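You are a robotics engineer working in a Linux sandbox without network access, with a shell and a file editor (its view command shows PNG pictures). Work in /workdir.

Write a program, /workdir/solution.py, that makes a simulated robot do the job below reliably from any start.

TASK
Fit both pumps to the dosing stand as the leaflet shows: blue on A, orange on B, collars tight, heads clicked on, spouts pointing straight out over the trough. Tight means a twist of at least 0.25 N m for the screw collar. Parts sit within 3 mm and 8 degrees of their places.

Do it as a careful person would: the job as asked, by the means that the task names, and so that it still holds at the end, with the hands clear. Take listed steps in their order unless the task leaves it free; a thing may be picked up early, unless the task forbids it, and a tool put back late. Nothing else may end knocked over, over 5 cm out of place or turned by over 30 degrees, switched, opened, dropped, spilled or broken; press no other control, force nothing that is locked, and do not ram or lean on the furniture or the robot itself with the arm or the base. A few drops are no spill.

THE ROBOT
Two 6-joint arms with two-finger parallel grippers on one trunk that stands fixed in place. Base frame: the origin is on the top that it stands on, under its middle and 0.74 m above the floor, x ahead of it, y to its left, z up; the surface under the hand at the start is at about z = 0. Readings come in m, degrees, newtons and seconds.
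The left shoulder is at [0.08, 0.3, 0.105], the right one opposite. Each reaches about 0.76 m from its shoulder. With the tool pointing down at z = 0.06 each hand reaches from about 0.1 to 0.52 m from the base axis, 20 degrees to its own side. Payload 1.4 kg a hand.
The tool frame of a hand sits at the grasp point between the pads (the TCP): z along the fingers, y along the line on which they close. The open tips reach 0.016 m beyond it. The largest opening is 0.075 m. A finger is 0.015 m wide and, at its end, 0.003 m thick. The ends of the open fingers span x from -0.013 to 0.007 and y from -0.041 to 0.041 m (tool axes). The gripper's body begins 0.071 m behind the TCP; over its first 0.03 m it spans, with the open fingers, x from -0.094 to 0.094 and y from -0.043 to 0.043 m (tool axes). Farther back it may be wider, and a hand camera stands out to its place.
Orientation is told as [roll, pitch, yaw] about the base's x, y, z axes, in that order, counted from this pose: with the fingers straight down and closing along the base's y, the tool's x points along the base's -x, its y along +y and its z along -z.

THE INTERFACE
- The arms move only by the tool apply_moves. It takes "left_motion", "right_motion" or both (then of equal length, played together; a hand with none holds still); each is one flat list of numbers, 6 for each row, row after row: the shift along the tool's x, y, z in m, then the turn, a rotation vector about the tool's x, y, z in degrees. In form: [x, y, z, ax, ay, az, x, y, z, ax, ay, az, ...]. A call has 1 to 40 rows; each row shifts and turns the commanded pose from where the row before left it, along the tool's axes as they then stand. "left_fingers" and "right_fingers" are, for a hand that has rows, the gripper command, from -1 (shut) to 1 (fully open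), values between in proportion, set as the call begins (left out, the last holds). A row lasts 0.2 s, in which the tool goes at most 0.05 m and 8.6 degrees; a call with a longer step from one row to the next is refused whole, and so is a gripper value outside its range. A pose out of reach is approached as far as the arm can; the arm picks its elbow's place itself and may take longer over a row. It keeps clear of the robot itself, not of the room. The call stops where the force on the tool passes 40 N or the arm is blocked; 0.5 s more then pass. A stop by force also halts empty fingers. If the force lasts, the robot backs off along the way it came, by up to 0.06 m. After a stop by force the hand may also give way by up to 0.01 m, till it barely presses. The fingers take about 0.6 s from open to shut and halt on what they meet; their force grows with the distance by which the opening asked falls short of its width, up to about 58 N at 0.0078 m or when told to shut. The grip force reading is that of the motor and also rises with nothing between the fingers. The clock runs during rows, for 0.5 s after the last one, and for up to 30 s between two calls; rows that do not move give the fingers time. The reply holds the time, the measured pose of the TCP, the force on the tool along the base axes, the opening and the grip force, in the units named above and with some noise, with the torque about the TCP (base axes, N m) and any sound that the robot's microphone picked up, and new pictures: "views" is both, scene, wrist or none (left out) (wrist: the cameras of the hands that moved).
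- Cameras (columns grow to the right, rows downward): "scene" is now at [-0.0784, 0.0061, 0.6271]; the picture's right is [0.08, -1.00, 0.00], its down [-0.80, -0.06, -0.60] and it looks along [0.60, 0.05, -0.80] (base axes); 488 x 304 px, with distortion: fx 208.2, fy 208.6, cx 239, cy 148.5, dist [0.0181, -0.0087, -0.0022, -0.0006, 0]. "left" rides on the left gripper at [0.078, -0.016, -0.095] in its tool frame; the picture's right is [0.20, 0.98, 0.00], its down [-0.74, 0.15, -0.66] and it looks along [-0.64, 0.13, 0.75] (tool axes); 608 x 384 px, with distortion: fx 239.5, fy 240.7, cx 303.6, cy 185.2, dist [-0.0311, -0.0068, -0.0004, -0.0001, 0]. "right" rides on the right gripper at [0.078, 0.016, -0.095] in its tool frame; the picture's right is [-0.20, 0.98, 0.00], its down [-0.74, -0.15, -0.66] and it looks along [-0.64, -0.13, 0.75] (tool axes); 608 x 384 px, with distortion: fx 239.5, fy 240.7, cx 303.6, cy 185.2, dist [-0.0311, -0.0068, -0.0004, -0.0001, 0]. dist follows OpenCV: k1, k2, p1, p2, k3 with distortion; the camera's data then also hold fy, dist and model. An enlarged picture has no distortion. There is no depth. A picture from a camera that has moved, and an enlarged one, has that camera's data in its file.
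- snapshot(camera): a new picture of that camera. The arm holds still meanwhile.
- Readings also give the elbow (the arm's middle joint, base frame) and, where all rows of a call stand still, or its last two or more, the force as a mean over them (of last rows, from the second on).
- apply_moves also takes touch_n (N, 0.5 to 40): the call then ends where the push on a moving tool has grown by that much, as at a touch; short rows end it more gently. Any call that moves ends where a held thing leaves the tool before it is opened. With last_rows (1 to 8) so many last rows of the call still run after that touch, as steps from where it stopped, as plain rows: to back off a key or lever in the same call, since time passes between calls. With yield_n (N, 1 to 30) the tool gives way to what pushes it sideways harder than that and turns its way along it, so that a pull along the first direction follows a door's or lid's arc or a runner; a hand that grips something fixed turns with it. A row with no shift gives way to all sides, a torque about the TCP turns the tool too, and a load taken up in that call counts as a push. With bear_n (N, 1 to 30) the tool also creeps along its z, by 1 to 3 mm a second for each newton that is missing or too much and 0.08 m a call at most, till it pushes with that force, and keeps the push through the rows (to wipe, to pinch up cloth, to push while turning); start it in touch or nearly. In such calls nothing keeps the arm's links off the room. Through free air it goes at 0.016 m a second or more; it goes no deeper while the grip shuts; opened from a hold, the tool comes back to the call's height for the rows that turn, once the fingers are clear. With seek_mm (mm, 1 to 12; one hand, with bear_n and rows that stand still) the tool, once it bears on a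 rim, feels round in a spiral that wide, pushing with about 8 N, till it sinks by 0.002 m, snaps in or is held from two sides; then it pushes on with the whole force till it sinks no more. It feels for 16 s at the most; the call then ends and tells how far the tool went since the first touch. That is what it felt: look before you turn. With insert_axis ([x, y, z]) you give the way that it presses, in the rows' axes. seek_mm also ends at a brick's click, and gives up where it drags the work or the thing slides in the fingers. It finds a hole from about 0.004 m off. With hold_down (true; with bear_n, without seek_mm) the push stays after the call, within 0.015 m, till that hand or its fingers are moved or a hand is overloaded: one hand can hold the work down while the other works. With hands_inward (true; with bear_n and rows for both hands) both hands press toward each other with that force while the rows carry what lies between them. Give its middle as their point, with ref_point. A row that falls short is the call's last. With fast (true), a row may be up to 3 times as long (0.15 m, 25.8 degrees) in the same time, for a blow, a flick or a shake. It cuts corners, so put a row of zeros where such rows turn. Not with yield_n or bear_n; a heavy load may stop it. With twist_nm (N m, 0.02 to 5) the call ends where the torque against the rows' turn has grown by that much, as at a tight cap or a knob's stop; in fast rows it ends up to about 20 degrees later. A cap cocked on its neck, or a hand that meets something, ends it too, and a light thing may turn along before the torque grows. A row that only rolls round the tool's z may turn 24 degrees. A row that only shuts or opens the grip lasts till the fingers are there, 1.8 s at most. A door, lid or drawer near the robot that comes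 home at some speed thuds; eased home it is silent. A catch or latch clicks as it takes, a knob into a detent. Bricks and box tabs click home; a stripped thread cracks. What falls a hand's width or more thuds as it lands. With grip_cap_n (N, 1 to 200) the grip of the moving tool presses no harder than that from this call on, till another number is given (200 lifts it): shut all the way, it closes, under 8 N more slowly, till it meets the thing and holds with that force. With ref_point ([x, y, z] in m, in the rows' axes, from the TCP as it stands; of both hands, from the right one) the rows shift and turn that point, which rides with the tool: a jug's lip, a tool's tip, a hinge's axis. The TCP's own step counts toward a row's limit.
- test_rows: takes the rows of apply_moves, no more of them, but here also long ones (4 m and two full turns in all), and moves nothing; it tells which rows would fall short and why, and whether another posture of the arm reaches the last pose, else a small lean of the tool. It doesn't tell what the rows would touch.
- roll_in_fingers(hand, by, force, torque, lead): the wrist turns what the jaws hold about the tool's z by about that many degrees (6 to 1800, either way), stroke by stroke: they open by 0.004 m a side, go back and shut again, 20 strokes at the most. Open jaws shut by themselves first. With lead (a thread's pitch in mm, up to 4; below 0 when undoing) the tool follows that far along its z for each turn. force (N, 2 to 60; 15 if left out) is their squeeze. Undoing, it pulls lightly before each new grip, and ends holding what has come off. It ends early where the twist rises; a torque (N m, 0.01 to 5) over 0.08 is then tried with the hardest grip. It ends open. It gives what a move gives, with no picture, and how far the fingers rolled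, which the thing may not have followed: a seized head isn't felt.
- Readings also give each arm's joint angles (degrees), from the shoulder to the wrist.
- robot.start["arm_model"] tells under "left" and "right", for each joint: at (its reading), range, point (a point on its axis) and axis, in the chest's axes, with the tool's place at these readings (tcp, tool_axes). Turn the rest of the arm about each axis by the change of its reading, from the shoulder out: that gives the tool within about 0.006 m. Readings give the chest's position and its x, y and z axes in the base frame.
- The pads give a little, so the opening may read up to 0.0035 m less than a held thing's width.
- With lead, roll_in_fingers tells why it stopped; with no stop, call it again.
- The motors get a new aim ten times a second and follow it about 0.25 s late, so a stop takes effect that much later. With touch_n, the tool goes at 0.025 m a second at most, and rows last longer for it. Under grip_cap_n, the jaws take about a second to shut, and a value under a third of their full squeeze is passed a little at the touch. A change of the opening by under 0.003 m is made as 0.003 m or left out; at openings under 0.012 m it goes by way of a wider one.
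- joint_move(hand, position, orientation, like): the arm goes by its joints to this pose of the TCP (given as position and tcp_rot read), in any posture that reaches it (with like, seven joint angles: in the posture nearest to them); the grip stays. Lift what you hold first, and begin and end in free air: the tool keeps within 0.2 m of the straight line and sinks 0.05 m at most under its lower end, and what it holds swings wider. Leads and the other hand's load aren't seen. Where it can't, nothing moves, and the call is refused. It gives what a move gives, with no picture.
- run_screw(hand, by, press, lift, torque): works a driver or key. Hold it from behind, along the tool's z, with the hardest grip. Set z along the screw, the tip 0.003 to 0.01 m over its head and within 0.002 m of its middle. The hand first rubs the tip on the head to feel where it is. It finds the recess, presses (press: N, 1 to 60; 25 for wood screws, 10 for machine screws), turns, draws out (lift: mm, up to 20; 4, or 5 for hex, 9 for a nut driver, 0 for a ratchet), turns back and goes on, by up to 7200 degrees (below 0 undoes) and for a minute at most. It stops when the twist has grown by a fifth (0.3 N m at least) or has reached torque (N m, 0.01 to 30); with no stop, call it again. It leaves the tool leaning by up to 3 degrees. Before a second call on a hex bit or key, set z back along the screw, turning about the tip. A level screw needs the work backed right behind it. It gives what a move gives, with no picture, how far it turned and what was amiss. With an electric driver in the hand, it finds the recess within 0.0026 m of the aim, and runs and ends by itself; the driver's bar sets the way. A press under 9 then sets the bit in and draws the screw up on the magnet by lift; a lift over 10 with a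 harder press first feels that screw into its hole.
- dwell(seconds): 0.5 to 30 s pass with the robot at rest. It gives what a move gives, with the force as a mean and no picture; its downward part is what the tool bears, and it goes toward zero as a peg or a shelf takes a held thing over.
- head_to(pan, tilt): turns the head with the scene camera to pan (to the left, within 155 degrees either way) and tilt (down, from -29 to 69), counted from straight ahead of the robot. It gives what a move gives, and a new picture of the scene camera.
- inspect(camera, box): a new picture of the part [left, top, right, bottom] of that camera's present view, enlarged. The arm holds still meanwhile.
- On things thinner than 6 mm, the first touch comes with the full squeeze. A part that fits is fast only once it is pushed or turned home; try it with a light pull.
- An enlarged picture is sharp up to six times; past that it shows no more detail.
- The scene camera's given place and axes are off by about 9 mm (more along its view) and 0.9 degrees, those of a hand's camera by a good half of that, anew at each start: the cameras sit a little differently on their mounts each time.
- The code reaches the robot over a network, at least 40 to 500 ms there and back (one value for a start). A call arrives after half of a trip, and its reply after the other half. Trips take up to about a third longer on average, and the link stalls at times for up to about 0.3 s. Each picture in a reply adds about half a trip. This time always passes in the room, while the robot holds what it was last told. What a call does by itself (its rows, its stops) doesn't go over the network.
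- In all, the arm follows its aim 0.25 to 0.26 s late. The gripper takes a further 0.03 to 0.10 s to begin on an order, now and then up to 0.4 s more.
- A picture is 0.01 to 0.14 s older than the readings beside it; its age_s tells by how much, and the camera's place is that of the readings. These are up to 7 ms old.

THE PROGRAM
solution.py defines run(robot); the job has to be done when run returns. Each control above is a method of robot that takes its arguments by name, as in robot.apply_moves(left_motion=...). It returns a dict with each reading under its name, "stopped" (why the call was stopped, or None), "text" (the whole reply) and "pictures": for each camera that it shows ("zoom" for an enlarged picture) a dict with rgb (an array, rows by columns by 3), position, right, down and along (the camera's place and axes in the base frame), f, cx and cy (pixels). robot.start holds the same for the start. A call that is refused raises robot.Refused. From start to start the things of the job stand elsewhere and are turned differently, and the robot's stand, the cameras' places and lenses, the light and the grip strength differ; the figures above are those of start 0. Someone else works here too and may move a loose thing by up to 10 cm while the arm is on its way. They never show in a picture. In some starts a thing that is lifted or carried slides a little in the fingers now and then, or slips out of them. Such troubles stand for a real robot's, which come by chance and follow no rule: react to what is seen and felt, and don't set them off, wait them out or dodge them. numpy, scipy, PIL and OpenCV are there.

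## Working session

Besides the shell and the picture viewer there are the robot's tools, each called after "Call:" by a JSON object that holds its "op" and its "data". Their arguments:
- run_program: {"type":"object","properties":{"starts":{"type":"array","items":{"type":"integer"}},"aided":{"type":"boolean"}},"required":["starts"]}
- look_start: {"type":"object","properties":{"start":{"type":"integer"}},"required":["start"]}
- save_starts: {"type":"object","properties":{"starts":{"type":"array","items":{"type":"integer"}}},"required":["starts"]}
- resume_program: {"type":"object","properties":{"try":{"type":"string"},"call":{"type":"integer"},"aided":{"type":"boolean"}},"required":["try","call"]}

Start 0 reads:
time_s: 0.0
left_position: [0.3973, 0.2957, 0.1153]
left_tcp_rot: [-0.3, 0.8, 0.0]
left_ft_force: [-1.0, -1.0, -0.2]
left_moment: [-0.03, -0.02, 0.03]
left_width: 0.0749
left_grasp_force: 0.1
left_joint angles: [0.5, 25.2, 0.0, 76.0, 79.5, 89.7, 0.5]
left_elbow: [0.1922, 0.2991, 0.3437]
right_position: [0.3973, -0.2957, 0.1206]
right_tcp_rot: [0.4, 1.6, 0.0]
right_ft_force: [0.0, 0.3, 0.2]
right_moment: [0.0, -0.04, -0.02]
right_width: 0.0749
right_grasp_force: 0.2
right_joint angles: [0.5, 26.2, 0.0, 73.5, 81.9, 89.6, 0.5]
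right_elbow: [0.1971, -0.299, 0.3419]
chest position: [0.0001, -0.0001, 0.1049]
chest axes: [[1.0, 0.0, 0.0], [0.0, 1.0, 0.0], [0.0, 0.0, 1.0]]
head pan, tilt: [4.3, 52.9]
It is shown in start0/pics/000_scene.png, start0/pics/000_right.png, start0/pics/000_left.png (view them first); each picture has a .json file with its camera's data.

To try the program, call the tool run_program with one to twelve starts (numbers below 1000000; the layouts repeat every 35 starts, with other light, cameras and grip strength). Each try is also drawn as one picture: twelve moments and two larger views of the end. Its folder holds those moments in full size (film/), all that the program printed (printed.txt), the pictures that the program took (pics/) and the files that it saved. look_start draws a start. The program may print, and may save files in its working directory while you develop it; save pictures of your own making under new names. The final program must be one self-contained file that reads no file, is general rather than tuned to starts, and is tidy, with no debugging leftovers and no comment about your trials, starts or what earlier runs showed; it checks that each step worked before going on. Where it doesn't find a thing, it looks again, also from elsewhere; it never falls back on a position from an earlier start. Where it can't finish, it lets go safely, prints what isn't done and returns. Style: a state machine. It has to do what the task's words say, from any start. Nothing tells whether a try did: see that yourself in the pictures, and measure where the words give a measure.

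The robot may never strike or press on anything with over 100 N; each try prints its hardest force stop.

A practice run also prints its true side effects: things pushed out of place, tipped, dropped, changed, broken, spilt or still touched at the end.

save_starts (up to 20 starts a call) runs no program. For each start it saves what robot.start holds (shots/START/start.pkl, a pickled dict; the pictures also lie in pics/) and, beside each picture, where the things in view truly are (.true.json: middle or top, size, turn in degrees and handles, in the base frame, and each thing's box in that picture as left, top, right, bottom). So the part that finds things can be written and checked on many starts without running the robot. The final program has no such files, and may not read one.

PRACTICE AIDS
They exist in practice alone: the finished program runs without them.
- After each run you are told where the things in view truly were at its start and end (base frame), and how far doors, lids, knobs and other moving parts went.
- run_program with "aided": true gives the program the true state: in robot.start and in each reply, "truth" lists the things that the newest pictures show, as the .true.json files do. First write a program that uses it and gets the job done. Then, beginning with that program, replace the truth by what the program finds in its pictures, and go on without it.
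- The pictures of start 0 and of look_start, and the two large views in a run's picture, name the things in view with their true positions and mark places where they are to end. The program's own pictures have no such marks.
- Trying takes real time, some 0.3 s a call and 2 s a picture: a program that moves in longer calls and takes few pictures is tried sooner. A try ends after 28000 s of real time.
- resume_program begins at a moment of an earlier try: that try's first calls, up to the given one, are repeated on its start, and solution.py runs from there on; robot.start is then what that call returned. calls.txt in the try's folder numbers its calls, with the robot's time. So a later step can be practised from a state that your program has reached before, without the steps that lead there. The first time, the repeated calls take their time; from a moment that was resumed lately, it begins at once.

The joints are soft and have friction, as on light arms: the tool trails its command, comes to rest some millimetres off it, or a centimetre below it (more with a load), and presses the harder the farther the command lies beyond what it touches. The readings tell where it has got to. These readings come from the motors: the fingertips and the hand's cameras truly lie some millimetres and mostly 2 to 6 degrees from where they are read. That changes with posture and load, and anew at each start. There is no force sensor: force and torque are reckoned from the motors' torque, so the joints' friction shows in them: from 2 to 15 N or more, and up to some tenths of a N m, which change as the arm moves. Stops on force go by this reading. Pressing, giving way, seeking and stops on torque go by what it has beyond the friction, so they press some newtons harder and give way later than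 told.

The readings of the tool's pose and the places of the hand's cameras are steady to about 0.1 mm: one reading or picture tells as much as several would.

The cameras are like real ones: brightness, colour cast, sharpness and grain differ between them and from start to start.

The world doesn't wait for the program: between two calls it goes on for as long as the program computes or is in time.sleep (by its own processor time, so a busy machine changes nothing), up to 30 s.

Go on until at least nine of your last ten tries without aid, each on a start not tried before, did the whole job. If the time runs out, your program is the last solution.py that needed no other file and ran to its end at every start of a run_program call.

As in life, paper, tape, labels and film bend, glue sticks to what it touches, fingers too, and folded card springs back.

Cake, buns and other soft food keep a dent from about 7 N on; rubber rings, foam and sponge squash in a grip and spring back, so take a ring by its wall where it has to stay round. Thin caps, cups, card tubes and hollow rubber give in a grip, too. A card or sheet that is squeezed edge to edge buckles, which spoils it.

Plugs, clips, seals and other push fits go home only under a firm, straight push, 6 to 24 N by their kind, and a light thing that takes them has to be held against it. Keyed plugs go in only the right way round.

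```bash
cd /workdir; ls -laR . | head -50; for f in start0/pics/*.json; do echo $f; cat $f; echo; done; nproc; python3 -c "import cv2,scipy,numpy;print(cv2.__version__,scipy.__version__,numpy.__version__)"
```

```text
.:
total 16
drwxr-xr-x  4 agent agent 4096 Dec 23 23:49 .
drwxr-xr-x 22 root  root  4096 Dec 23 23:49 ..
drwxr-xr-x  2 agent agent 4096 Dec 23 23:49 pics
drwxr-xr-x  3 agent agent 4096 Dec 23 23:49 start0

./pics:
total 8
drwxr-xr-x 2 agent agent 4096 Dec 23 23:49 .
drwxr-xr-x 4 agent agent 4096 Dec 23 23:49 ..

./start0:
total 12
drwxr-xr-x 3 agent agent 4096 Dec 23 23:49 .
drwxr-xr-x 4 agent agent 4096 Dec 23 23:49 ..
drwxr-xr-x 2 agent agent 4096 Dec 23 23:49 pics

./start0/pics:
total 848
drwxr-xr-x 2 agent agent   4096 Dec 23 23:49 .
drwxr-xr-x 3 agent agent   4096 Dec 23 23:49 ..
-rw-r--r-- 1 agent agent    280 Jan  1  1970 000_left.json
-rw-r--r-- 1 agent agent 262314 Jan  1  1970 000_left.png
-rw-r--r-- 1 agent agent    280 Jan  1  1970 000_right.json
-rw-r--r-- 1 agent agent 348329 Jan  1  1970 000_right.png
-rw-r--r-- 1 agent agent    278 Jan  1  1970 000_scene.json
-rw-r--r-- 1 agent agent 227330 Jan  1  1970 000_scene.png
start0/pics/000_left.json
{"position": [0.3217, 0.2805, 0.2122], "right": [-0.2028, 0.9792, -0.0016], "down": [0.7461, 0.1556, 0.6474], "along": [0.6342, 0.1301, -0.7622], "f": 239.5, "cx": 303.6, "cy": 185.2, "fy": 240.7, "dist": [-0.0311, -0.0068, -0.0004, -0.0001, 0], "model": "radial", "age_s": 0.041}
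start0/pics/000_right.json
{"position": [0.3216, -0.2797, 0.2184], "right": [0.2024, 0.9793, 0.002], "down": [0.7561, -0.1576, 0.6353], "along": [0.6224, -0.1271, -0.7723], "f": 239.5, "cx": 303.6, "cy": 185.2, "fy": 240.7, "dist": [-0.0311, -0.0068, -0.0004, -0.0001, 0], "model": "radial", "age_s": 0.022}
start0/pics/000_scene.json
{"position": [-0.0784, 0.0061, 0.6271], "right": [0.0751, -0.9972, 0.0], "down": [-0.7958, -0.0599, -0.6027], "along": [0.6009, 0.0453, -0.798], "f": 208.2, "cx": 239.0, "cy": 148.5, "fy": 208.6, "dist": [0.0181, -0.0087, -0.0022, -0.0006, 0], "model": "radial", "age_s": 0.022}
2
4.12.0 1.16.1 2.3.5
```

View /workdir/start0/pics/000_scene.png

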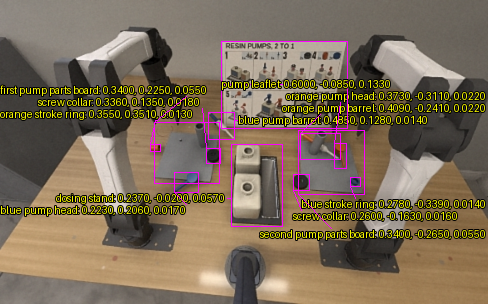

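View /workdir/start0/pics/000_right.png

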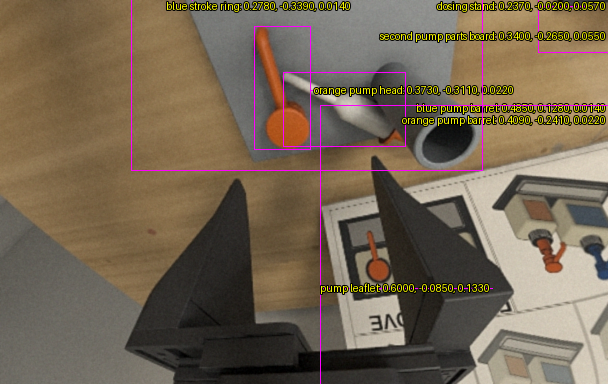

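View /workdir/start0/pics/000_left.png

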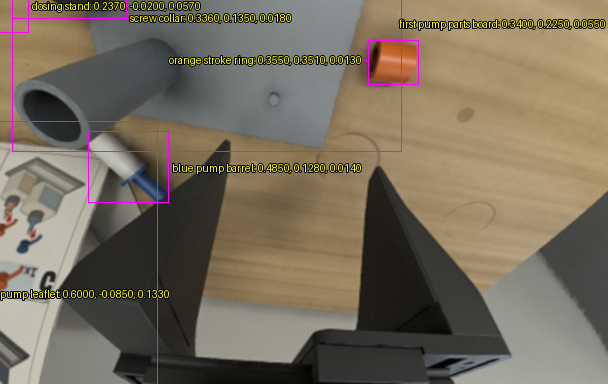

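```bash
cd /workdir; cat > solution.py <<'E'
import numpy as np
from PIL import Image
def run(robot):
    s=robot.start
    for k,v in s.items():
        if k!='pictures': print(k, v)
    for i,b in enumerate([[215,35,355,135],[215,35,290,90],[280,35,355,90],[215,80,290,135],[280,80,355,135],[215,135,300,235],[145,105,240,200],[285,120,375,205]]):
        r=robot.inspect(camera='scene',box=b)
        print({k:v for k,v in r.items() if k!='pictures'})
        print({k:(v if k!='rgb' else v.shape) for k,v in r['pictures']['zoom'].items()})
E
```

```text
(no output)
```

Call:
{"op": "run_program", "data": {"starts": [0], "aided": true}}

```text
start 0: the program ran to its end; ended at 3 s after 8 calls; force stops 0; side effects: none; picture: runs/001_start0/film.png
truly, at the start (base frame, m): dosing stand middle [0.237, -0.02, 0.057], turned 2.0 degrees; blue pump barrel middle [0.485, 0.128, 0.014], turned -41.0 degrees; blue stroke ring middle [0.278, -0.339, 0.014], turned 139.0 degrees; orange pump barrel middle [0.409, -0.241, 0.022], turned 143.0 degrees; orange stroke ring middle [0.355, 0.351, 0.013], turned 5.0 degrees; screw collar middle [0.336, 0.135, 0.018], turned -13.0 degrees; blue pump head middle [0.223, 0.206, 0.017], turned -137.0 degrees; screw collar middle [0.26, -0.163, 0.016], turned 165.0 degrees; orange pump head middle [0.373, -0.311, 0.022], turned -89.0 degrees; second pump parts board middle [0.34, -0.265, 0.055], turned -90.0 degrees; first pump parts board middle [0.34, 0.225, 0.055], turned -90.0 degrees; pump leaflet middle [0.6, -0.085, 0.133], turned -86.0 degrees
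truly, at the end (base frame, m): dosing stand middle [0.237, -0.02, 0.057], turned 2.0 degrees; blue pump barrel middle [0.485, 0.128, 0.014], turned -41.0 degrees; blue stroke ring middle [0.278, -0.339, 0.014], turned 139.0 degrees; orange pump barrel middle [0.409, -0.241, 0.022], turned 143.0 degrees; orange stroke ring middle [0.355, 0.351, 0.013], turned 5.0 degrees; screw collar middle [0.336, 0.135, 0.018], turned -13.0 degrees; blue pump head middle [0.223, 0.206, 0.017], turned -137.0 degrees; screw collar middle [0.26, -0.163, 0.016], turned 165.0 degrees; orange pump head middle [0.373, -0.311, 0.022], turned -89.0 degrees; second pump parts board middle [0.34, -0.265, 0.055], turned -90.0 degrees; first pump parts board middle [0.34, 0.225, 0.055], turned -90.0 degrees; pump leaflet middle [0.6, -0.085, 0.133], turned -86.0 degrees
42, 0.193, 0.265], 'yaw': -86.0, 'tilt': 0, 'foot_top_z': [0.0, 0.265]}]}
{'position': array([-0.0784,  0.0061,  0.6271]), 'right': array([ 0.0751, -0.9972,  0.    ]), 'down': array([-0.7958, -0.0599, -0.6027]), 'along': array([ 0.6009,  0.0453, -0.798 ]), 'f': 677.3, 'cx': 394.6, 'cy': 140.8, 'age_s': 0.022, 'rgb': (308, 488, 3)}
{'stopped': None, 'text': '3.63 times; it has an f, cx and cy of its own', '3.63 times; it has an f, cx and cy of its own': '', 'truth': [{'name': 'dosing stand', 'centre': [0.237, -0.02, 0.057], 'size': [0.24, 0.15, 0.114], 'yaw': 2.0, 'tilt': 0, 'foot_top_z': [0.0, 0.114]}, {'name': 'blue pump barrel', 'centre': [0.485, 0.128, 0.014], 'size': [0.033, 0.033, 0.157], 'yaw': -41.0, 'tilt': 83, 'foot_top_z': [-0.018, 0.045]}, {'name': 'blue stroke ring', 'centre': [0.278, -0.339, 0.014], 'size': [0.026, 0.026, 0.012], 'yaw': 139.0, 'tilt': 0, 'foot_top_z': [0.008, 0.02]}, {'name': 'orange pump barrel', 'centre':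 [0.409, -0.241, 0.022], 'size': [0.033, 0.033, 0.157], 'yaw': 143.0, 'tilt': 83, 'foot_top_z': [-0.007, 0.05]}, {'name': 'orange stroke ring', 'centre': [0.355, 0.351, 0.013], 'size': [0.026, 0.026, 0.027], 'yaw': 5.0, 'tilt': 90, 'foot_top_z': [-0.005, 0.031]}, {'name': 'screw collar', 'centre': [0.336, 0.135, 0.018], 'size': [0.047, 0.048, 0.02], 'yaw': -13.0, 'tilt': 0, 'foot_top_z': [0.008, 0.028]}, {'name': 'blue pump head', 'centre': [0.223, 0.206, 0.017], 'size': [0.036, 0.091, 0.027], 'yaw': -137.0, 'tilt': 16, 'foot_top_z': [-0.008, 0.042]}, {'name': 'screw collar', 'centre': [0.26, -0.163, 0.016], 'size': [0.047, 0.048, 0.02], 'yaw': 165.0, 'tilt': 16, 'foot_top_z': [-0.002, 0.034]}, {'name': 'orange pump head', 'centre': [0.373, -0.311, 0.022], 'size': [0.036, 0.091, 0.027], 'yaw': -89.0, 'tilt': 0, 'foot_top_z': [0.008, 0.035]}, {'name': 'second pump parts board', 'centre': [0.34, -0.265, 0.055], 'size': [0.19, 0.2, 0.11], 'yaw': -90.0, 'tilt': 0, 'foot_top_z': [0.0, 0.11]}, {'name': 'first pump parts board', 'centre': [0.34, 0.225, 0.055], 'size': [0.19, 0.2, 0.11], 'yaw': -90.0, 'tilt': 0, 'foot_top_z': [0.0, 0.11]}, {'name': 'pump leaflet', 'centre': [0.6, -0.085, 0.133], 'size': [0.42, 0.193, 0.265], 'yaw': -86.0, 'tilt': 0, 'foot_top_z': [0.0, 0.265]}]}
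{'position': array([-0.0784,  0.0061,  0.6271]), 'right': array([ 0.0751, -0.9972,  0.    ]), 'down': array([-0.7958, -0.0599, -0.6027]), 'along': array([ 0.6009,  0.0453, -0.798 ]), 'f': 756.6, 'cx': -85.7, 'cy': 103.1, 'age_s': 0.04, 'rgb': (308, 488, 3)}
```

Call:
{"op": "save_starts", "data": {"starts": [0,1,2,3,4,5,6,7,8,9,10,11,12,13,14,15,16,17,18,19]}}

```text
shots/0: start.pkl, pics/000_scene.true.json, pics/000_right.true.json, pics/000_left.true.json
shots/1: start.pkl, pics/000_scene.true.json, pics/000_right.true.json, pics/000_left.true.json
shots/2: start.pkl, pics/000_scene.true.json, pics/000_right.true.json, pics/000_left.true.json
shots/3: start.pkl, pics/000_scene.true.json, pics/000_right.true.json, pics/000_left.true.json
shots/4: start.pkl, pics/000_scene.true.json, pics/000_right.true.json, pics/000_left.true.json
shots/5: start.pkl, pics/000_scene.true.json, pics/000_right.true.json, pics/000_left.true.json
shots/6: start.pkl, pics/000_scene.true.json, pics/000_right.true.json, pics/000_left.true.json
shots/7: start.pkl, pics/000_scene.true.json, pics/000_right.true.json, pics/000_left.true.json
shots/8: start.pkl, pics/000_scene.true.json, pics/000_right.true.json, pics/000_left.true.json
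shots/9: start.pkl, pics/000_scene.true.json, pics/000_right.true.json, pics/000_left.true.json
shots/10: start.pkl, pics/000_scene.true.json, pics/000_right.true.json, pics/000_left.true.json
shots/11: start.pkl, pics/000_scene.true.json, pics/000_right.true.json, pics/000_left.true.json
shots/12: start.pkl, pics/000_scene.true.json, pics/000_right.true.json, pics/000_left.true.json
shots/13: start.pkl, pics/000_scene.true.json, pics/000_right.true.json, pics/000_left.true.json
shots/14: start.pkl, pics/000_scene.true.json, pics/000_right.true.json, pics/000_left.true.json
shots/15: start.pkl, pics/000_scene.true.json, pics/000_right.true.json, pics/000_left.true.json
shots/16: start.pkl, pics/000_scene.true.json, pics/000_right.true.json, pics/000_left.true.json
shots/17: start.pkl, pics/000_scene.true.json, pics/000_right.true.json, pics/000_left.true.json
shots/18: start.pkl, pics/000_scene.true.json, pics/000_right.true.json, pics/000_left.true.json
shots/19: start.pkl, pics/000_scene.true.json, pics/000_right.true.json, pics/000_left.true.json
```

```bash
cd /workdir; ls -R runs/001_start0; head -c 7000 runs/001_start0/printed.txt; cat runs/001_start0/calls.txt
```

```text
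runs/001_start0:
calls.txt
film
film.png
pics
printed.txt
solution.py

runs/001_start0/film:
00_0s.png
01_0s.png
02_0s.png
03_0s.png
04_0s.png
05_0s.png
06_3s.png
07_3s.png
08_3s.png
09_3s.png
10_3s.png
11_3s.png

runs/001_start0/pics:
000_left.json
000_left.png
000_right.json
000_right.png
000_scene.json
000_scene.png
001_zoom.json
001_zoom.png
002_zoom.json
002_zoom.png
003_zoom.json
003_zoom.png
004_zoom.json
004_zoom.png
005_zoom.json
005_zoom.png
006_zoom.json
006_zoom.png
007_zoom.json
007_zoom.png
008_zoom.json
008_zoom.png
stopped None
text time_s: 0.0
left_position: [0.3973, 0.2957, 0.1153]
left_tcp_rot: [-0.3, 0.8, 0.0]
left_ft_force: [-1.0, -1.0, -0.2]
left_moment: [-0.03, -0.02, 0.03]
left_width: 0.0749
left_grasp_force: 0.1
left_joint angles: [0.5, 25.2, 0.0, 76.0, 79.5, 89.7, 0.5]
left_elbow: [0.1922, 0.2991, 0.3437]
right_position: [0.3973, -0.2957, 0.1206]
right_tcp_rot: [0.4, 1.6, 0.0]
right_ft_force: [0.0, 0.3, 0.2]
right_moment: [0.0, -0.04, -0.02]
right_width: 0.0749
right_grasp_force: 0.2
right_joint angles: [0.5, 26.2, 0.0, 73.5, 81.9, 89.6, 0.5]
right_elbow: [0.1971, -0.299, 0.3419]
chest position: [0.0001, -0.0001, 0.1049]
chest axes: [[1.0, 0.0, 0.0], [0.0, 1.0, 0.0], [0.0, 0.0, 1.0]]
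head pan, tilt: [4.3, 52.9]
time_s 0.0
left_position [0.3973, 0.2957, 0.1153]
left_tcp_rot [-0.3, 0.8, 0.0]
left_ft_force [-1.0, -1.0, -0.2]
left_moment [-0.03, -0.02, 0.03]
left_width 0.0749
left_grasp_force 0.1
left_joint angles [0.5, 25.2, 0.0, 76.0, 79.5, 89.7, 0.5]
left_elbow [0.1922, 0.2991, 0.3437]
right_position [0.3973, -0.2957, 0.1206]
right_tcp_rot [0.4, 1.6, 0.0]
right_ft_force [0.0, 0.3, 0.2]
right_moment [0.0, -0.04, -0.02]
right_width 0.0749
right_grasp_force 0.2
right_joint angles [0.5, 26.2, 0.0, 73.5, 81.9, 89.6, 0.5]
right_elbow [0.1971, -0.299, 0.3419]
chest position [0.0001, -0.0001, 0.1049]
chest axes [[1.0, 0.0, 0.0], [0.0, 1.0, 0.0], [0.0, 0.0, 1.0]]
head pan, tilt [4.3, 52.9]
truth [{'name': 'dosing stand', 'centre': [0.237, -0.02, 0.057], 'size': [0.24, 0.15, 0.114], 'yaw': 2.0, 'tilt': 0, 'foot_top_z': [0.0, 0.114]}, {'name': 'blue pump barrel', 'centre': [0.485, 0.128, 0.014], 'size': [0.033, 0.033, 0.157], 'yaw': -41.0, 'tilt': 83, 'foot_top_z': [-0.018, 0.045]}, {'name': 'blue stroke ring', 'centre': [0.278, -0.339, 0.014], 'size': [0.026, 0.026, 0.012], 'yaw': 139.0, 'tilt': 0, 'foot_top_z': [0.008, 0.02]}, {'name': 'orange pump barrel', 'centre': [0.409, -0.241, 0.022], 'size': [0.033, 0.033, 0.157], 'yaw': 143.0, 'tilt': 83, 'foot_top_z': [-0.007, 0.05]}, {'name': 'orange stroke ring', 'centre': [0.355, 0.351, 0.013], 'size': [0.026, 0.026, 0.027], 'yaw': 5.0, 'tilt': 90, 'foot_top_z': [-0.005, 0.031]}, {'name': 'screw collar', 'centre': [0.336, 0.135, 0.018], 'size': [0.047, 0.048, 0.02], 'yaw': -13.0, 'tilt': 0, 'foot_top_z': [0.008, 0.028]}, {'name': 'blue pump head', 'centre': [0.223, 0.206, 0.017], 'size': [0.036, 0.091, 0.027], 'yaw': -137.0, 'tilt': 16, 'foot_top_z': [-0.008, 0.042]}, {'name': 'screw collar', 'centre': [0.26, -0.163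, 0.016], 'size': [0.047, 0.048, 0.02], 'yaw': 165.0, 'tilt': 16, 'foot_top_z': [-0.002, 0.034]}, {'name': 'orange pump head', 'centre': [0.373, -0.311, 0.022], 'size': [0.036, 0.091, 0.027], 'yaw': -89.0, 'tilt': 0, 'foot_top_z': [0.008, 0.035]}, {'name': 'second pump parts board', 'centre': [0.34, -0.265, 0.055], 'size': [0.19, 0.2, 0.11], 'yaw': -90.0, 'tilt': 0, 'foot_top_z': [0.0, 0.11]}, {'name': 'first pump parts board', 'centre': [0.34, 0.225, 0.055], 'size': [0.19, 0.2, 0.11], 'yaw': -90.0, 'tilt': 0, 'foot_top_z': [0.0, 0.11]}, {'name': 'pump leaflet', 'centre': [0.6, -0.085, 0.133], 'size': [0.42, 0.193, 0.265], 'yaw': -86.0, 'tilt': 0, 'foot_top_z': [0.0, 0.265]}]
arm_model {'left': {'at': [0.49, 25.22, 0.0, 76.0, 79.55, 89.68, 0.45], 'range': [[-148.0, 173.0], [-88.0, 118.0], [0.0, 0.0], [2.0, 175.0], [-88.0, 88.0], [2.0, 178.0], [-118.0, 118.0]], 'point': [[0.06, 0.3, -0.0409], [0.08, 0.2998, 0.0], [0.08, 0.2998, 0.0], [0.1925, 0.2988, 0.2389], [0.4445, 0.2967, 0.2501], [0.483, 0.2964, 0.1756], [0.443, 0.2965, 0.1408]], 'axis': [[0.0, 0.0, -1.0], [0.0085, 1.0, 0.0], [0.0, 0.0, 0.0], [0.0085, 1.0, 0.0], [0.0085, 1.0, 0.0], [0.9999, -0.0085, -0.0133], [0.0134, 0.0054, 0.9999]], 'slides': [False, False, False, False, False, False, False], 'tcp': [0.3973, 0.2959, 0.0104], 'tool_axes': [[-0.9999, 0.0006, 0.0134], [0.0005, 1.0, -0.0054], [-0.0134, -0.0054, -0.9999]]}, 'right': {'at': [0.48, 26.22, 0.0, 73.52, 81.89, 89.61, 0.45], 'range': [[-148.0, 173.0], [-88.0, 118.0], [0.0, 0.0], [2.0, 175.0], [-88.0, 88.0], [2.0, 178.0], [-118.0, 118.0]], 'point': [[0.06, -0.3, -0.0409], [0.08, -0.2998, 0.0], [0.08, -0.2998, 0.0], [0.1967, -0.2988, 0.2369], [0.4483, -0.2968, 0.2545], [0.4856, -0.2965, 0.1794], [0.4452, -0.2966, 0.1453]], 'axis': [[0.0, 0.0, 1.0], [-0.0083, 1.0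, 0.0], [0.0, 0.0, 0.0], [-0.0083, 1.0, 0.0], [-0.0083, 1.0, 0.0], [-0.9996, -0.0083, 0.0285], [-0.0286, 0.0065, -0.9996]], 'slides': [False, False, False, False, False, False, False], 'tcp': [0.3974, -0.2957, 0.0156], 'tool_axes': [[-0.9996, -0.0004, 0.0286], [-0.0002, 1.0, 0.0065], [-0.0286, 0.0065, -0.9996]]}}
{'stopped': None, 'text': '3.11 times; it has an f, cx and cy of its own', '3.11 times; it has an f, cx and cy of its own': '', 'truth': [{'name': 'dosing stand', 'centre': [0.237, -0.02, 0.057], 'size': [0.24, 0.15, 0.114], 'yaw': 2.0, 'tilt': 0, 'foot_top_z': [0.0, 0.114]}, {'name': 'blue pump barrel', 'centre': [0.485, 0.128, 0.014], 'size': [0.033, 0.033, 0.157], 'yaw': -41.0, 'tilt': 83, 'foot_top_z': [-0.018, 0.045]}, {'name': 'blue stroke ring', 'centre': [0.278, -0.339, 0.014], 'size': [0.026, 0.026, 0.012], 'yaw': 139.0, 'tilt': 0, 'foot_top_z': [0.008, 0.02]}, {'name': 'orange pump barrel', 'centre': [0.409, -0.241, 0.022], 'size': [0.033, 0.033, 0.157], 'yaw': 143.0, 'tilt': 83, 'foot_top_z': [-0.007, 0.05]}, {'name': 'orange stroke ring', 'centre': [0.355, 0.351, 0.013], 'size': [0.026, 0.026, 0.027], 'yaw': 5.0, 'tilt': 90, 'foot_top_z': [-0.005, 0.031]}, {'name': 'screw collar', 'centre': [0.336, 0.135, 0.018], 'size': [0.047, 0.048, 0.02], 'yaw': -13.0, 'tilt': 0, 'foot_top_z': [0.008, 0.028]}, {'name': 'blue pump head', 'centre': [0.223, 0.206, 0.017], 'size': [0.036, 0.091, 0.027], 'yaw': -137.0, 'tilt': 16, 'foot_top_z': [-0.008, 0.042]}, {'name': 'screw collar', 'centre': [0.26, -0.163, 0.016], 'size': [0.047, 0.048, 0.02], 'yaw': 165.0, 'tilt': 16, 'foot_top_z': [-0.002, 0.034]}, {'name': 'orange pump head', 'centre': [0.373, -0.311, 0.022], 'size': [0.036, 0.091, 0.027], 'yaw': -89.0, 'tilt': 0, 'foot_top_z': [0.008, 0.035]}, {'name': 'second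 pump parts board', 'centre': [0.34, -0.265, 0.055], 'size': [0.19, 0.2, 0.11], 'yaw': -90.0, 'tilt': 0, 'foot_top_z': [0.0, 0.11]}, {'name': 'first pump parts board', 'centre': [0.34, 0.225, 0.055], 'size': [0.19, 0.2, 0.11], 'yaw': -90.0, 'tilt': 0, 'foot_top_z': [0.0, 0.11]}, {'name': 'pump leaflet', 'centre': [0.6, -0.085, 0.133], 'size': [0.42, 0.193, 0.265], 'yaw': -86.0, 'tilt': 0, 'foot_top_z': [0.0, 0.265]}]}
{'position': array([-0.0784,  0.0061,  0.6271]), 'right': array([ 0.0751, -0.9972,  0.    ]), 'down': array([-0.7958, -0.0599, -0.6027]), 'along': array([ 0.6009,  0.0453, -0.798 ]), 'f': 647.8, 'cx': 101.5, 'cy': 349.4, 'age_s': 0.052, 'rgb': (308, 488, 3)}
{'stopped': None, 'text': '5.68 times; it has an f, cx and cy of its own', '5.68 times; it has an f, cx and cy of its own': '', 'truth': [{'name': 'dosing stand', 'centre': [0.237, -0.02, 0.057], 'size': [0.24, 0.15, 0.11 0.1 s inspect
2 0.5 s inspect
3 0.8 s inspect
4 1.2 s inspect
5 1.5 s inspect
6 1.9 s inspect
7 2.3 s inspect
8 2.6 s inspect
```

View /workdir/runs/001_start0/film.png

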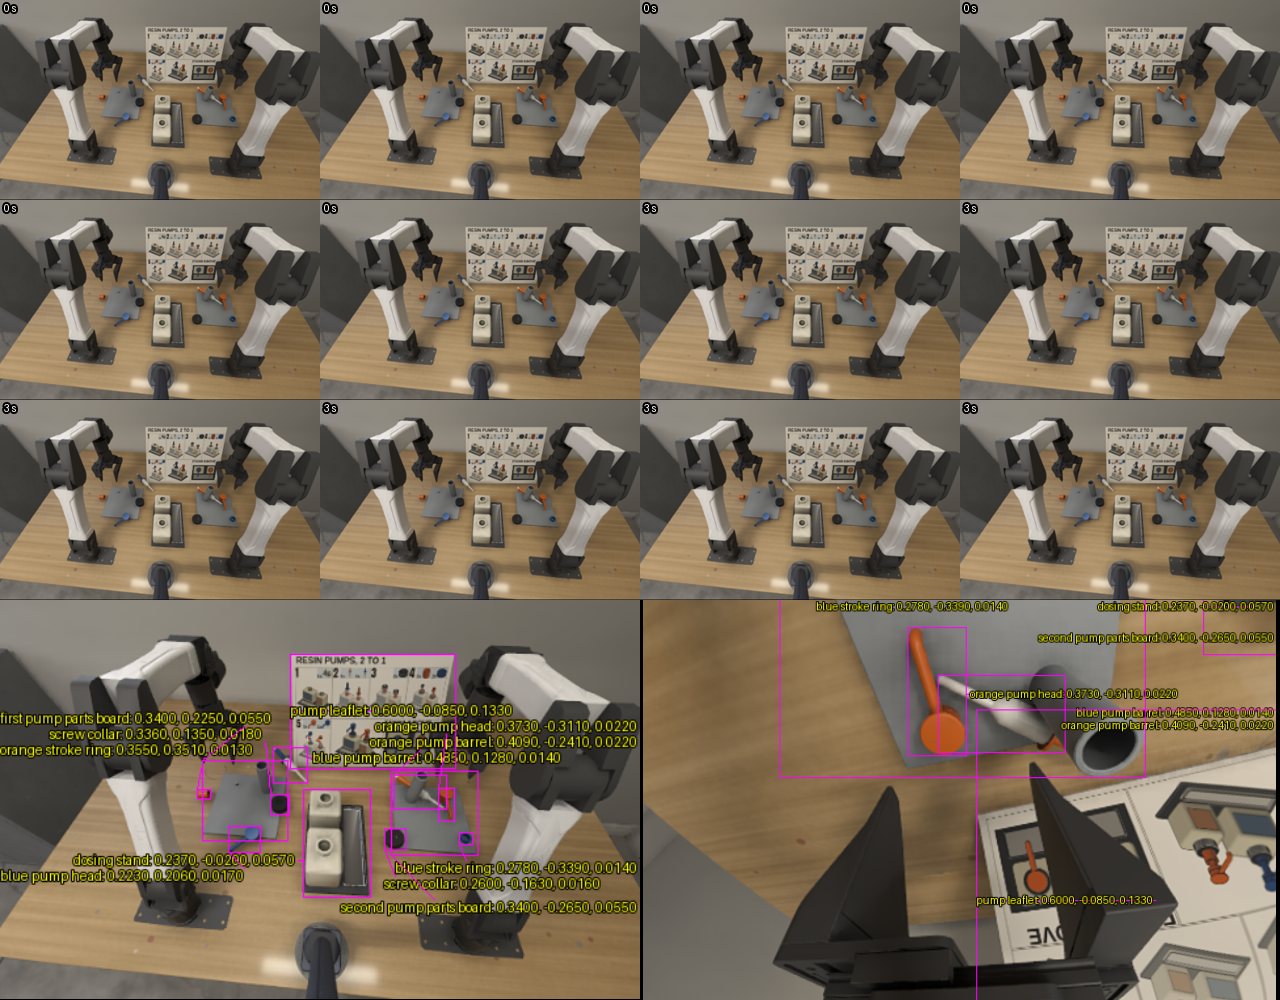

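```bash
cd /workdir; mkdir -p v; cat > mont.py <<'E'
import sys
from PIL import Image
def mont(files,out,cols=2,scale=1.0):
    ims=[Image.open(f).convert('RGB') if isinstance(f,str) else Image.fromarray(f) for f in files]
    ims=[i.resize((int(i.width*scale),int(i.height*scale)),Image.LANCZOS) for i in ims]
    w=max(i.width for i in ims);h=max(i.height for i in ims)
    rows=(len(ims)+cols-1)//cols
    M=Image.new('RGB',(w*cols,h*rows))
    for k,i in enumerate(ims): M.paste(i,((k%cols)*w,(k//cols)*h))
    M.save(out)
if __name__=='__main__':
    mont(sys.argv[4:],sys.argv[1],int(sys.argv[2]),float(sys.argv[3]))
E
python3 mont.py v/a.png 2 1.7 runs/001_start0/pics/00[2345]_zoom.png; python3 mont.py v/b.png 2 1.7 runs/001_start0/pics/00[1678]_zoom.png
```

```text
(no output)
```

View /workdir/v/a.png

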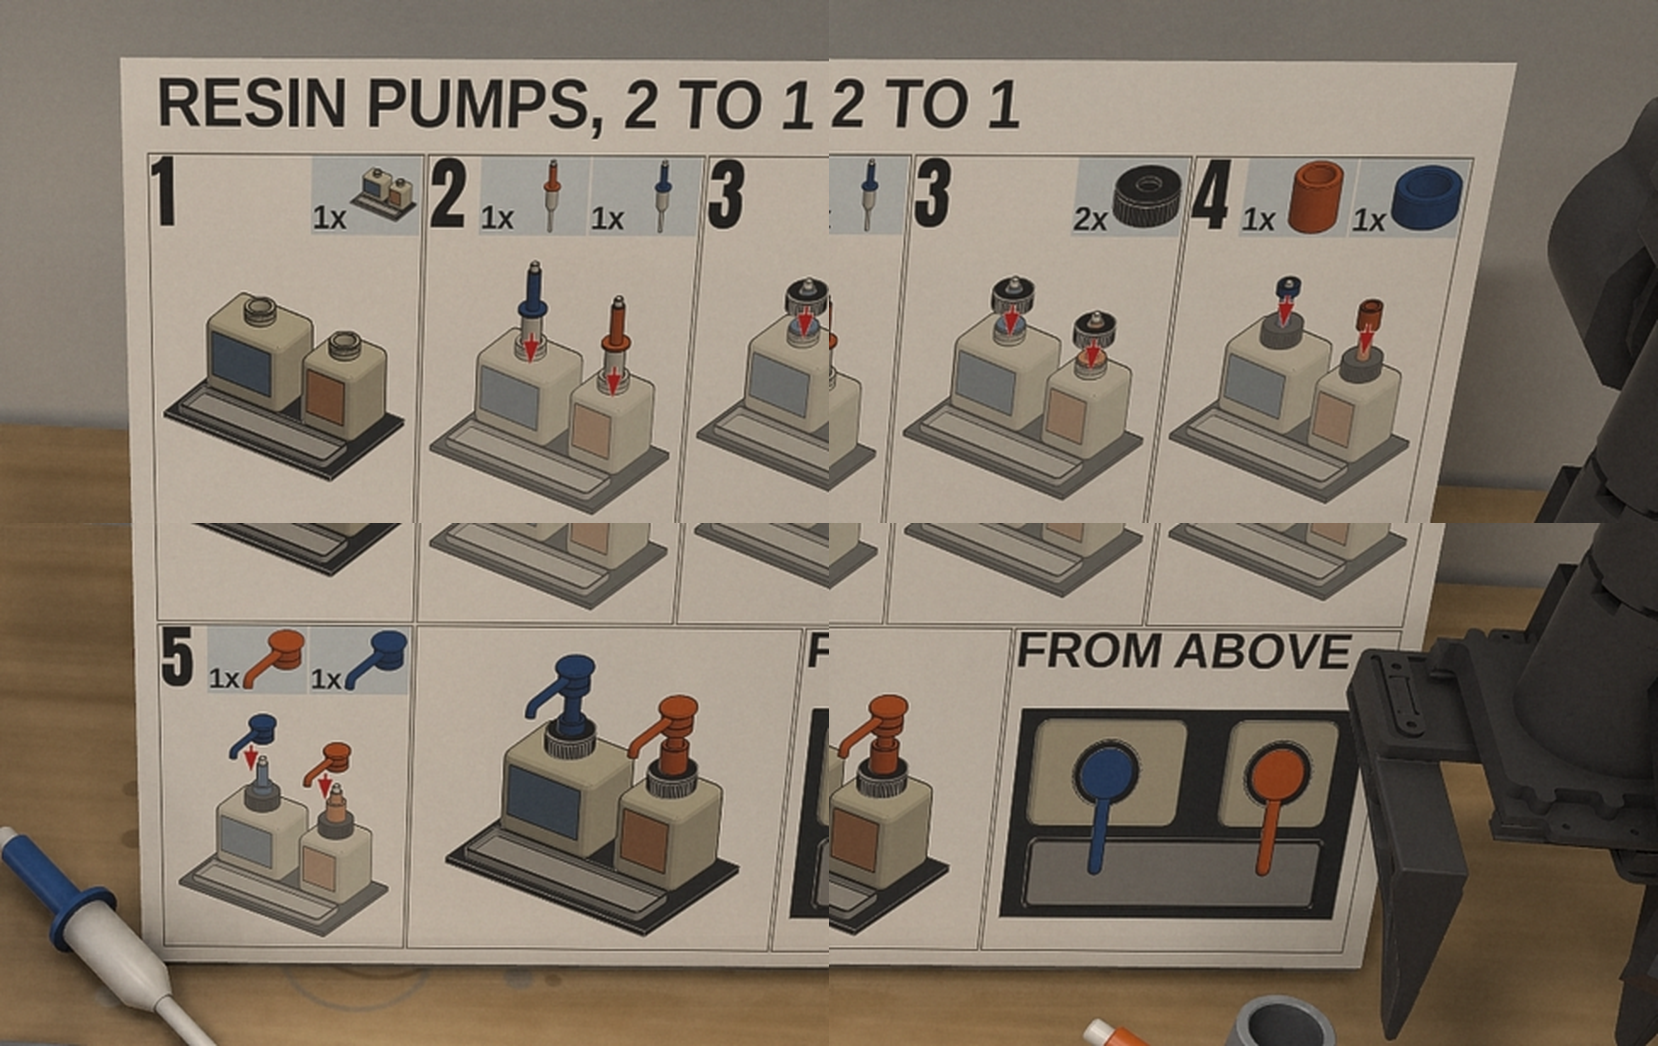

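View /workdir/v/b.png

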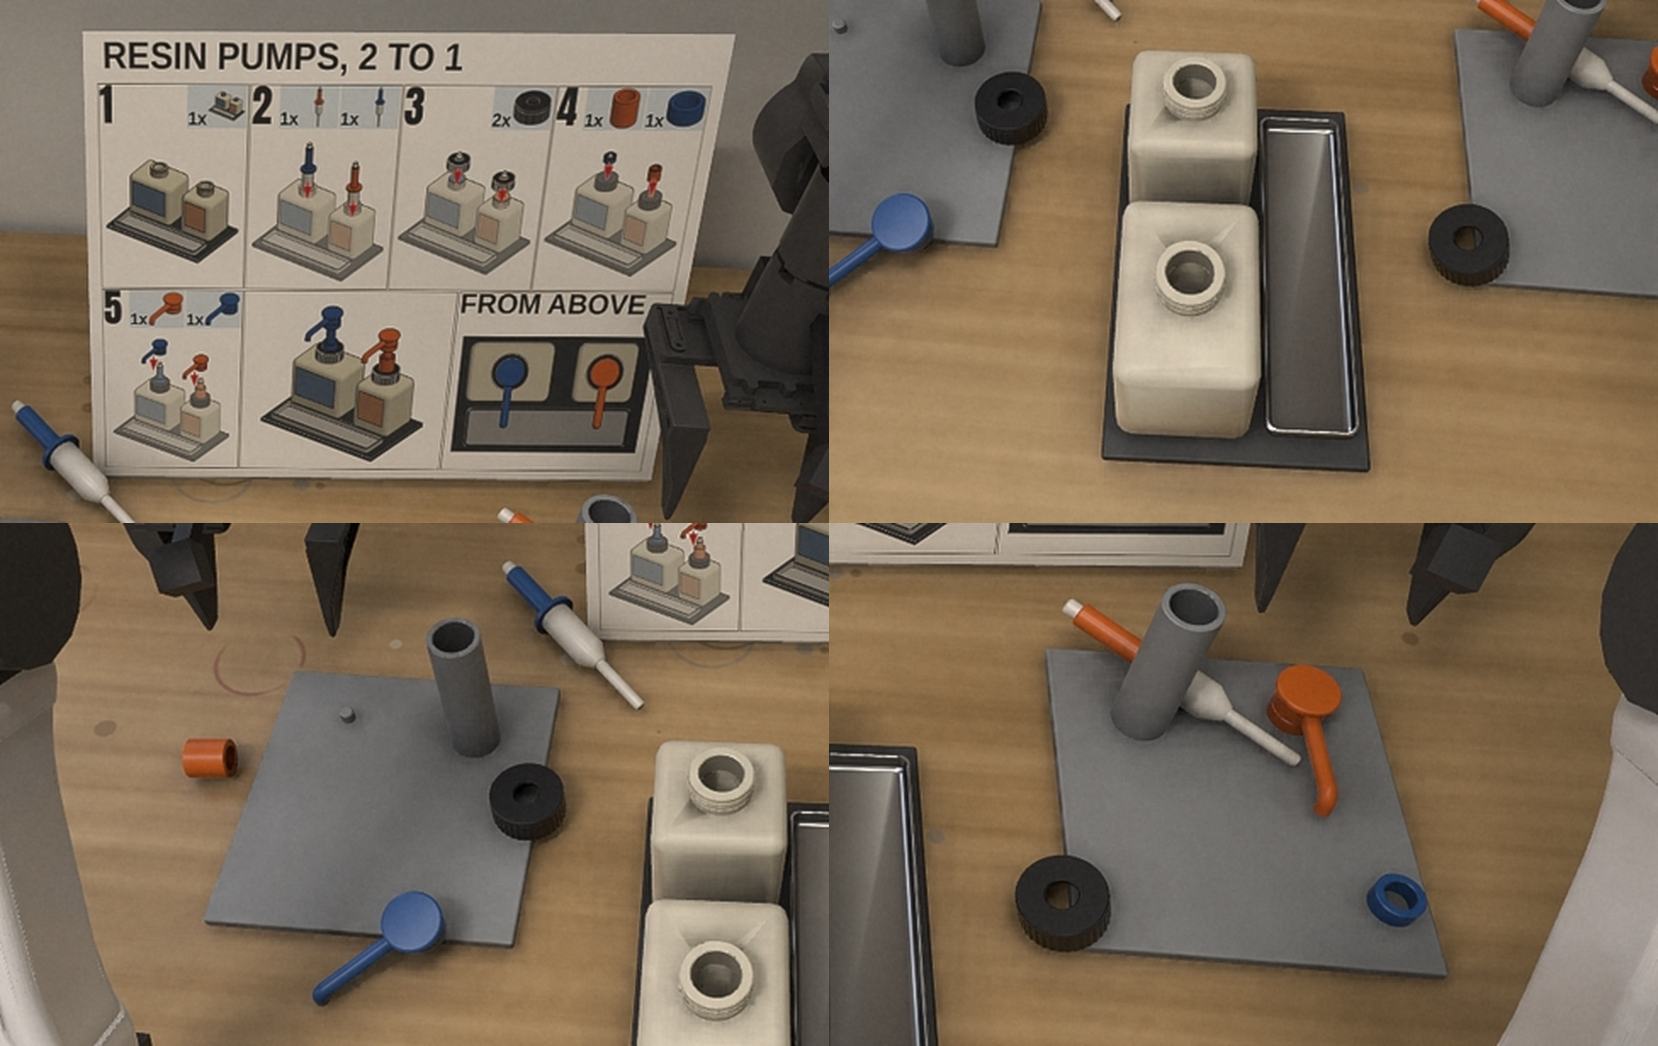

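```bash
cd /workdir; cat > tr.py <<'E'
import json,glob,sys
def truth(s):
    d={}
    for c in ['scene','left','right']:
        j=json.load(open(f'shots/{s}/pics/000_{c}.true.json'))
        L=j if isinstance(j,list) else j.get('things',j)
        for t in L:
            d[(t['name'],tuple(t['centre']))]=t
    return list(d.values())
if __name__=='__main__':
  for s in sys.argv[1:]:
    print('start',s)
    for t in sorted(truth(s),key=lambda t:t['name'].split()[-1]+t['name']):
        print('   %-24s'%t['name'],t['centre'],t['size'],t['yaw'],t['tilt'])
E
head -c 900 shots/1/pics/000_scene.true.json; python3 tr.py 1 2 3 4 5; python3 -c "
import pickle
from mont import mont
ims=[pickle.load(open(f'shots/{s}/start.pkl','rb'))['pictures']['scene']['rgb'][20:270,90:420] for s in range(20)]
mont(ims[:12],'v/a.png',4,1.5)
mont(ims[12:],'v/b.png',4,1.5)
"
```

```text
{"time_s": 0.0, "things": [{"name": "dosing stand", "centre": [0.233, 0.037, 0.057], "size": [0.24, 0.15, 0.114], "yaw": 0.0, "tilt": 0, "foot_top_z": [0.0, 0.114], "box": [181, 105, 245, 201]}, {"name": "blue pump barrel", "centre": [0.288, 0.245, 0.022], "size": [0.033, 0.033, 0.157], "yaw": 100.0, "tilt": 83, "foot_top_z": [-0.006, 0.05], "box": [129, 115, 142, 166]}, {"name": "blue stroke ring", "centre": [0.271, -0.185, 0.014], "size": [0.026, 0.026, 0.012], "yaw": 48.0, "tilt": 0, "foot_top_z": [0.008, 0.02], "box": [290, 133, 300, 143]}, {"name": "orange pump barrel", "centre": [0.339, -0.217, 0.022], "size": [0.033, 0.033, 0.157], "yaw": -130.0, "tilt": 83, "foot_top_z": [-0.01, 0.053], "box": [287, 100, 318, 132]}, {"name": "orange stroke ring", "centre": [0.276, 0.327, 0.022], "size": [0.026, 0.026, 0.027], "yaw": -133.0, "tilt": 0, "foot_top_z": [0.008, 0.035], "box": [96, 137start 1
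   blue pump barrel         [0.288, 0.245, 0.022] [0.033, 0.033, 0.157] 100.0 83
   orange pump barrel       [0.339, -0.217, 0.022] [0.033, 0.033, 0.157] -130.0 83
   first pump parts board   [0.29, 0.275, 0.055] [0.19, 0.2, 0.11] -90.0 0
   second pump parts board  [0.29, -0.216, 0.055] [0.19, 0.2, 0.11] -91.0 0
   screw collar             [0.207, 0.198, 0.018] [0.047, 0.048, 0.02] -47.0 0
   screw collar             [0.217, -0.149, 0.018] [0.047, 0.048, 0.02] 88.0 0
   blue pump head           [0.386, 0.321, 0.022] [0.036, 0.091, 0.027] 175.0 0
   orange pump head         [0.247, -0.338, 0.017] [0.036, 0.091, 0.027] -10.0 11
   pump leaflet             [0.574, 0.032, 0.133] [0.42, 0.193, 0.265] -76.0 0
   blue stroke ring         [0.271, -0.185, 0.014] [0.026, 0.026, 0.012] 48.0 0
   orange stroke ring       [0.276, 0.327, 0.022] [0.026, 0.026, 0.027] -133.0 0
   dosing stand             [0.233, 0.037, 0.057] [0.24, 0.15, 0.114] 0.0 0
start 2
   blue pump barrel         [0.33, 0.261, 0.022] [0.033, 0.033, 0.157] -121.0 83
   orange pump barrel       [0.291, -0.3, 0.022] [0.033, 0.033, 0.157] -15.0 83
   first pump parts board   [0.34, 0.225, 0.055] [0.19, 0.2, 0.11] -90.0 0
   second pump parts board  [0.336, -0.267, 0.055] [0.19, 0.2, 0.11] -89.0 0
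   screw collar             [0.267, 0.158, 0.018] [0.047, 0.048, 0.02] -102.0 0
   screw collar             [0.345, -0.161, 0.016] [0.047, 0.048, 0.02] 97.0 15
   blue pump head           [0.433, 0.293, 0.022] [0.036, 0.091, 0.027] 72.0 0
   orange pump head         [0.425, -0.299, 0.022] [0.036, 0.091, 0.027] 40.0 0
   pump leaflet             [0.606, 0.012, 0.133] [0.42, 0.193, 0.265] -90.0 0
   blue stroke ring         [0.23, -0.18, 0.011] [0.026, 0.026, 0.012] -115.0 28
   orange stroke ring       [0.353, 0.188, 0.022] [0.026, 0.026, 0.027] 171.0 0
   dosing stand             [0.23, 0.006, 0.057] [0.24, 0.15, 0.114] -166.0 0
start 3
   blue pump barrel         [0.267, 0.242, 0.022] [0.033, 0.033, 0.157] 163.0 83
   orange pump barrel       [0.235, -0.305, 0.019] [0.033, 0.033, 0.157] -77.0 97
   first pump parts board   [0.342, 0.282, 0.055] [0.19, 0.2, 0.11] -89.0 0
   second pump parts board  [0.34, -0.215, 0.055] [0.19, 0.2, 0.11] -90.0 0
   screw collar             [0.331, 0.225, 0.018] [0.047, 0.048, 0.02] 179.0 0
   screw collar             [0.253, -0.169, 0.018] [0.047, 0.048, 0.02] 116.0 0
   blue pump head           [0.436, 0.257, 0.022] [0.036, 0.091, 0.027] -172.0 0
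   orange pump head         [0.396, -0.29, 0.022] [0.036, 0.091, 0.027] -126.0 0
   pump leaflet             [0.587, 0.087, 0.133] [0.42, 0.193, 0.265] -89.0 0
   blue stroke ring         [0.359, -0.209, 0.014] [0.026, 0.026, 0.012] 176.0 0
   orange stroke ring       [0.27, 0.359, 0.022] [0.026, 0.026, 0.027] 98.0 0
   dosing stand             [0.309, 0.039, 0.057] [0.24, 0.15, 0.114] -9.0 0
start 4
   blue pump barrel         [0.414, 0.145, 0.024] [0.033, 0.033, 0.157] 141.0 89
   orange pump barrel       [0.352, -0.178, 0.022] [0.033, 0.033, 0.157] 95.0 83
   first pump parts board   [0.34, 0.225, 0.055] [0.19, 0.2, 0.11] -90.0 0
   second pump parts board  [0.345, -0.26, 0.055] [0.19, 0.2, 0.11] -81.0 0
   screw collar             [0.23, 0.171, 0.016] [0.047, 0.048, 0.02] -77.0 15
   screw collar             [0.235, -0.227, 0.017] [0.047, 0.048, 0.02] 38.0 20
   blue pump head           [0.29, 0.317, 0.022] [0.036, 0.091, 0.027] 113.0 0
   orange pump head         [0.379, -0.295, 0.022] [0.036, 0.091, 0.027] -152.0 0
   pump leaflet             [0.602, -0.014, 0.133] [0.42, 0.193, 0.265] -90.0 0
   blue stroke ring         [0.448, -0.331, 0.014] [0.026, 0.026, 0.012] -92.0 0
   orange stroke ring       [0.468, 0.26, 0.013] [0.026, 0.026, 0.027] -90.0 90
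   dosing stand             [0.306, -0.005, 0.057] [0.24, 0.15, 0.114] -157.0 0
start 5
   blue pump barrel         [0.181, 0.114, 0.02] [0.033, 0.033, 0.157] 121.0 78
   orange pump barrel       [0.316, -0.301, 0.022] [0.033, 0.033, 0.157] 113.0 83
   first pump parts board   [0.29, 0.175, 0.055] [0.19, 0.2, 0.11] -90.0 0
   second pump parts board  [0.298, -0.303, 0.055] [0.19, 0.2, 0.11] -89.0 0
   screw collar             [0.278, 0.081, 0.018] [0.047, 0.048, 0.02] -21.0 0
   screw collar             [0.248, -0.218, 0.018] [0.047, 0.048, 0.02] 41.0 0
   blue pump head           [0.235, 0.294, 0.016] [0.036, 0.091, 0.027] 141.0 13
   orange pump head         [0.334, -0.428, 0.012] [0.036, 0.091, 0.027] -36.0 83
   pump leaflet             [0.558, -0.112, 0.133] [0.42, 0.193, 0.265] -89.0 0
   blue stroke ring         [0.227, -0.323, 0.014] [0.026, 0.026, 0.012] 84.0 0
   orange stroke ring       [0.306, 0.167, 0.022] [0.026, 0.026, 0.027] -54.0 0
   dosing stand             [0.289, -0.048, 0.057] [0.24, 0.15, 0.114] -179.0 0
```

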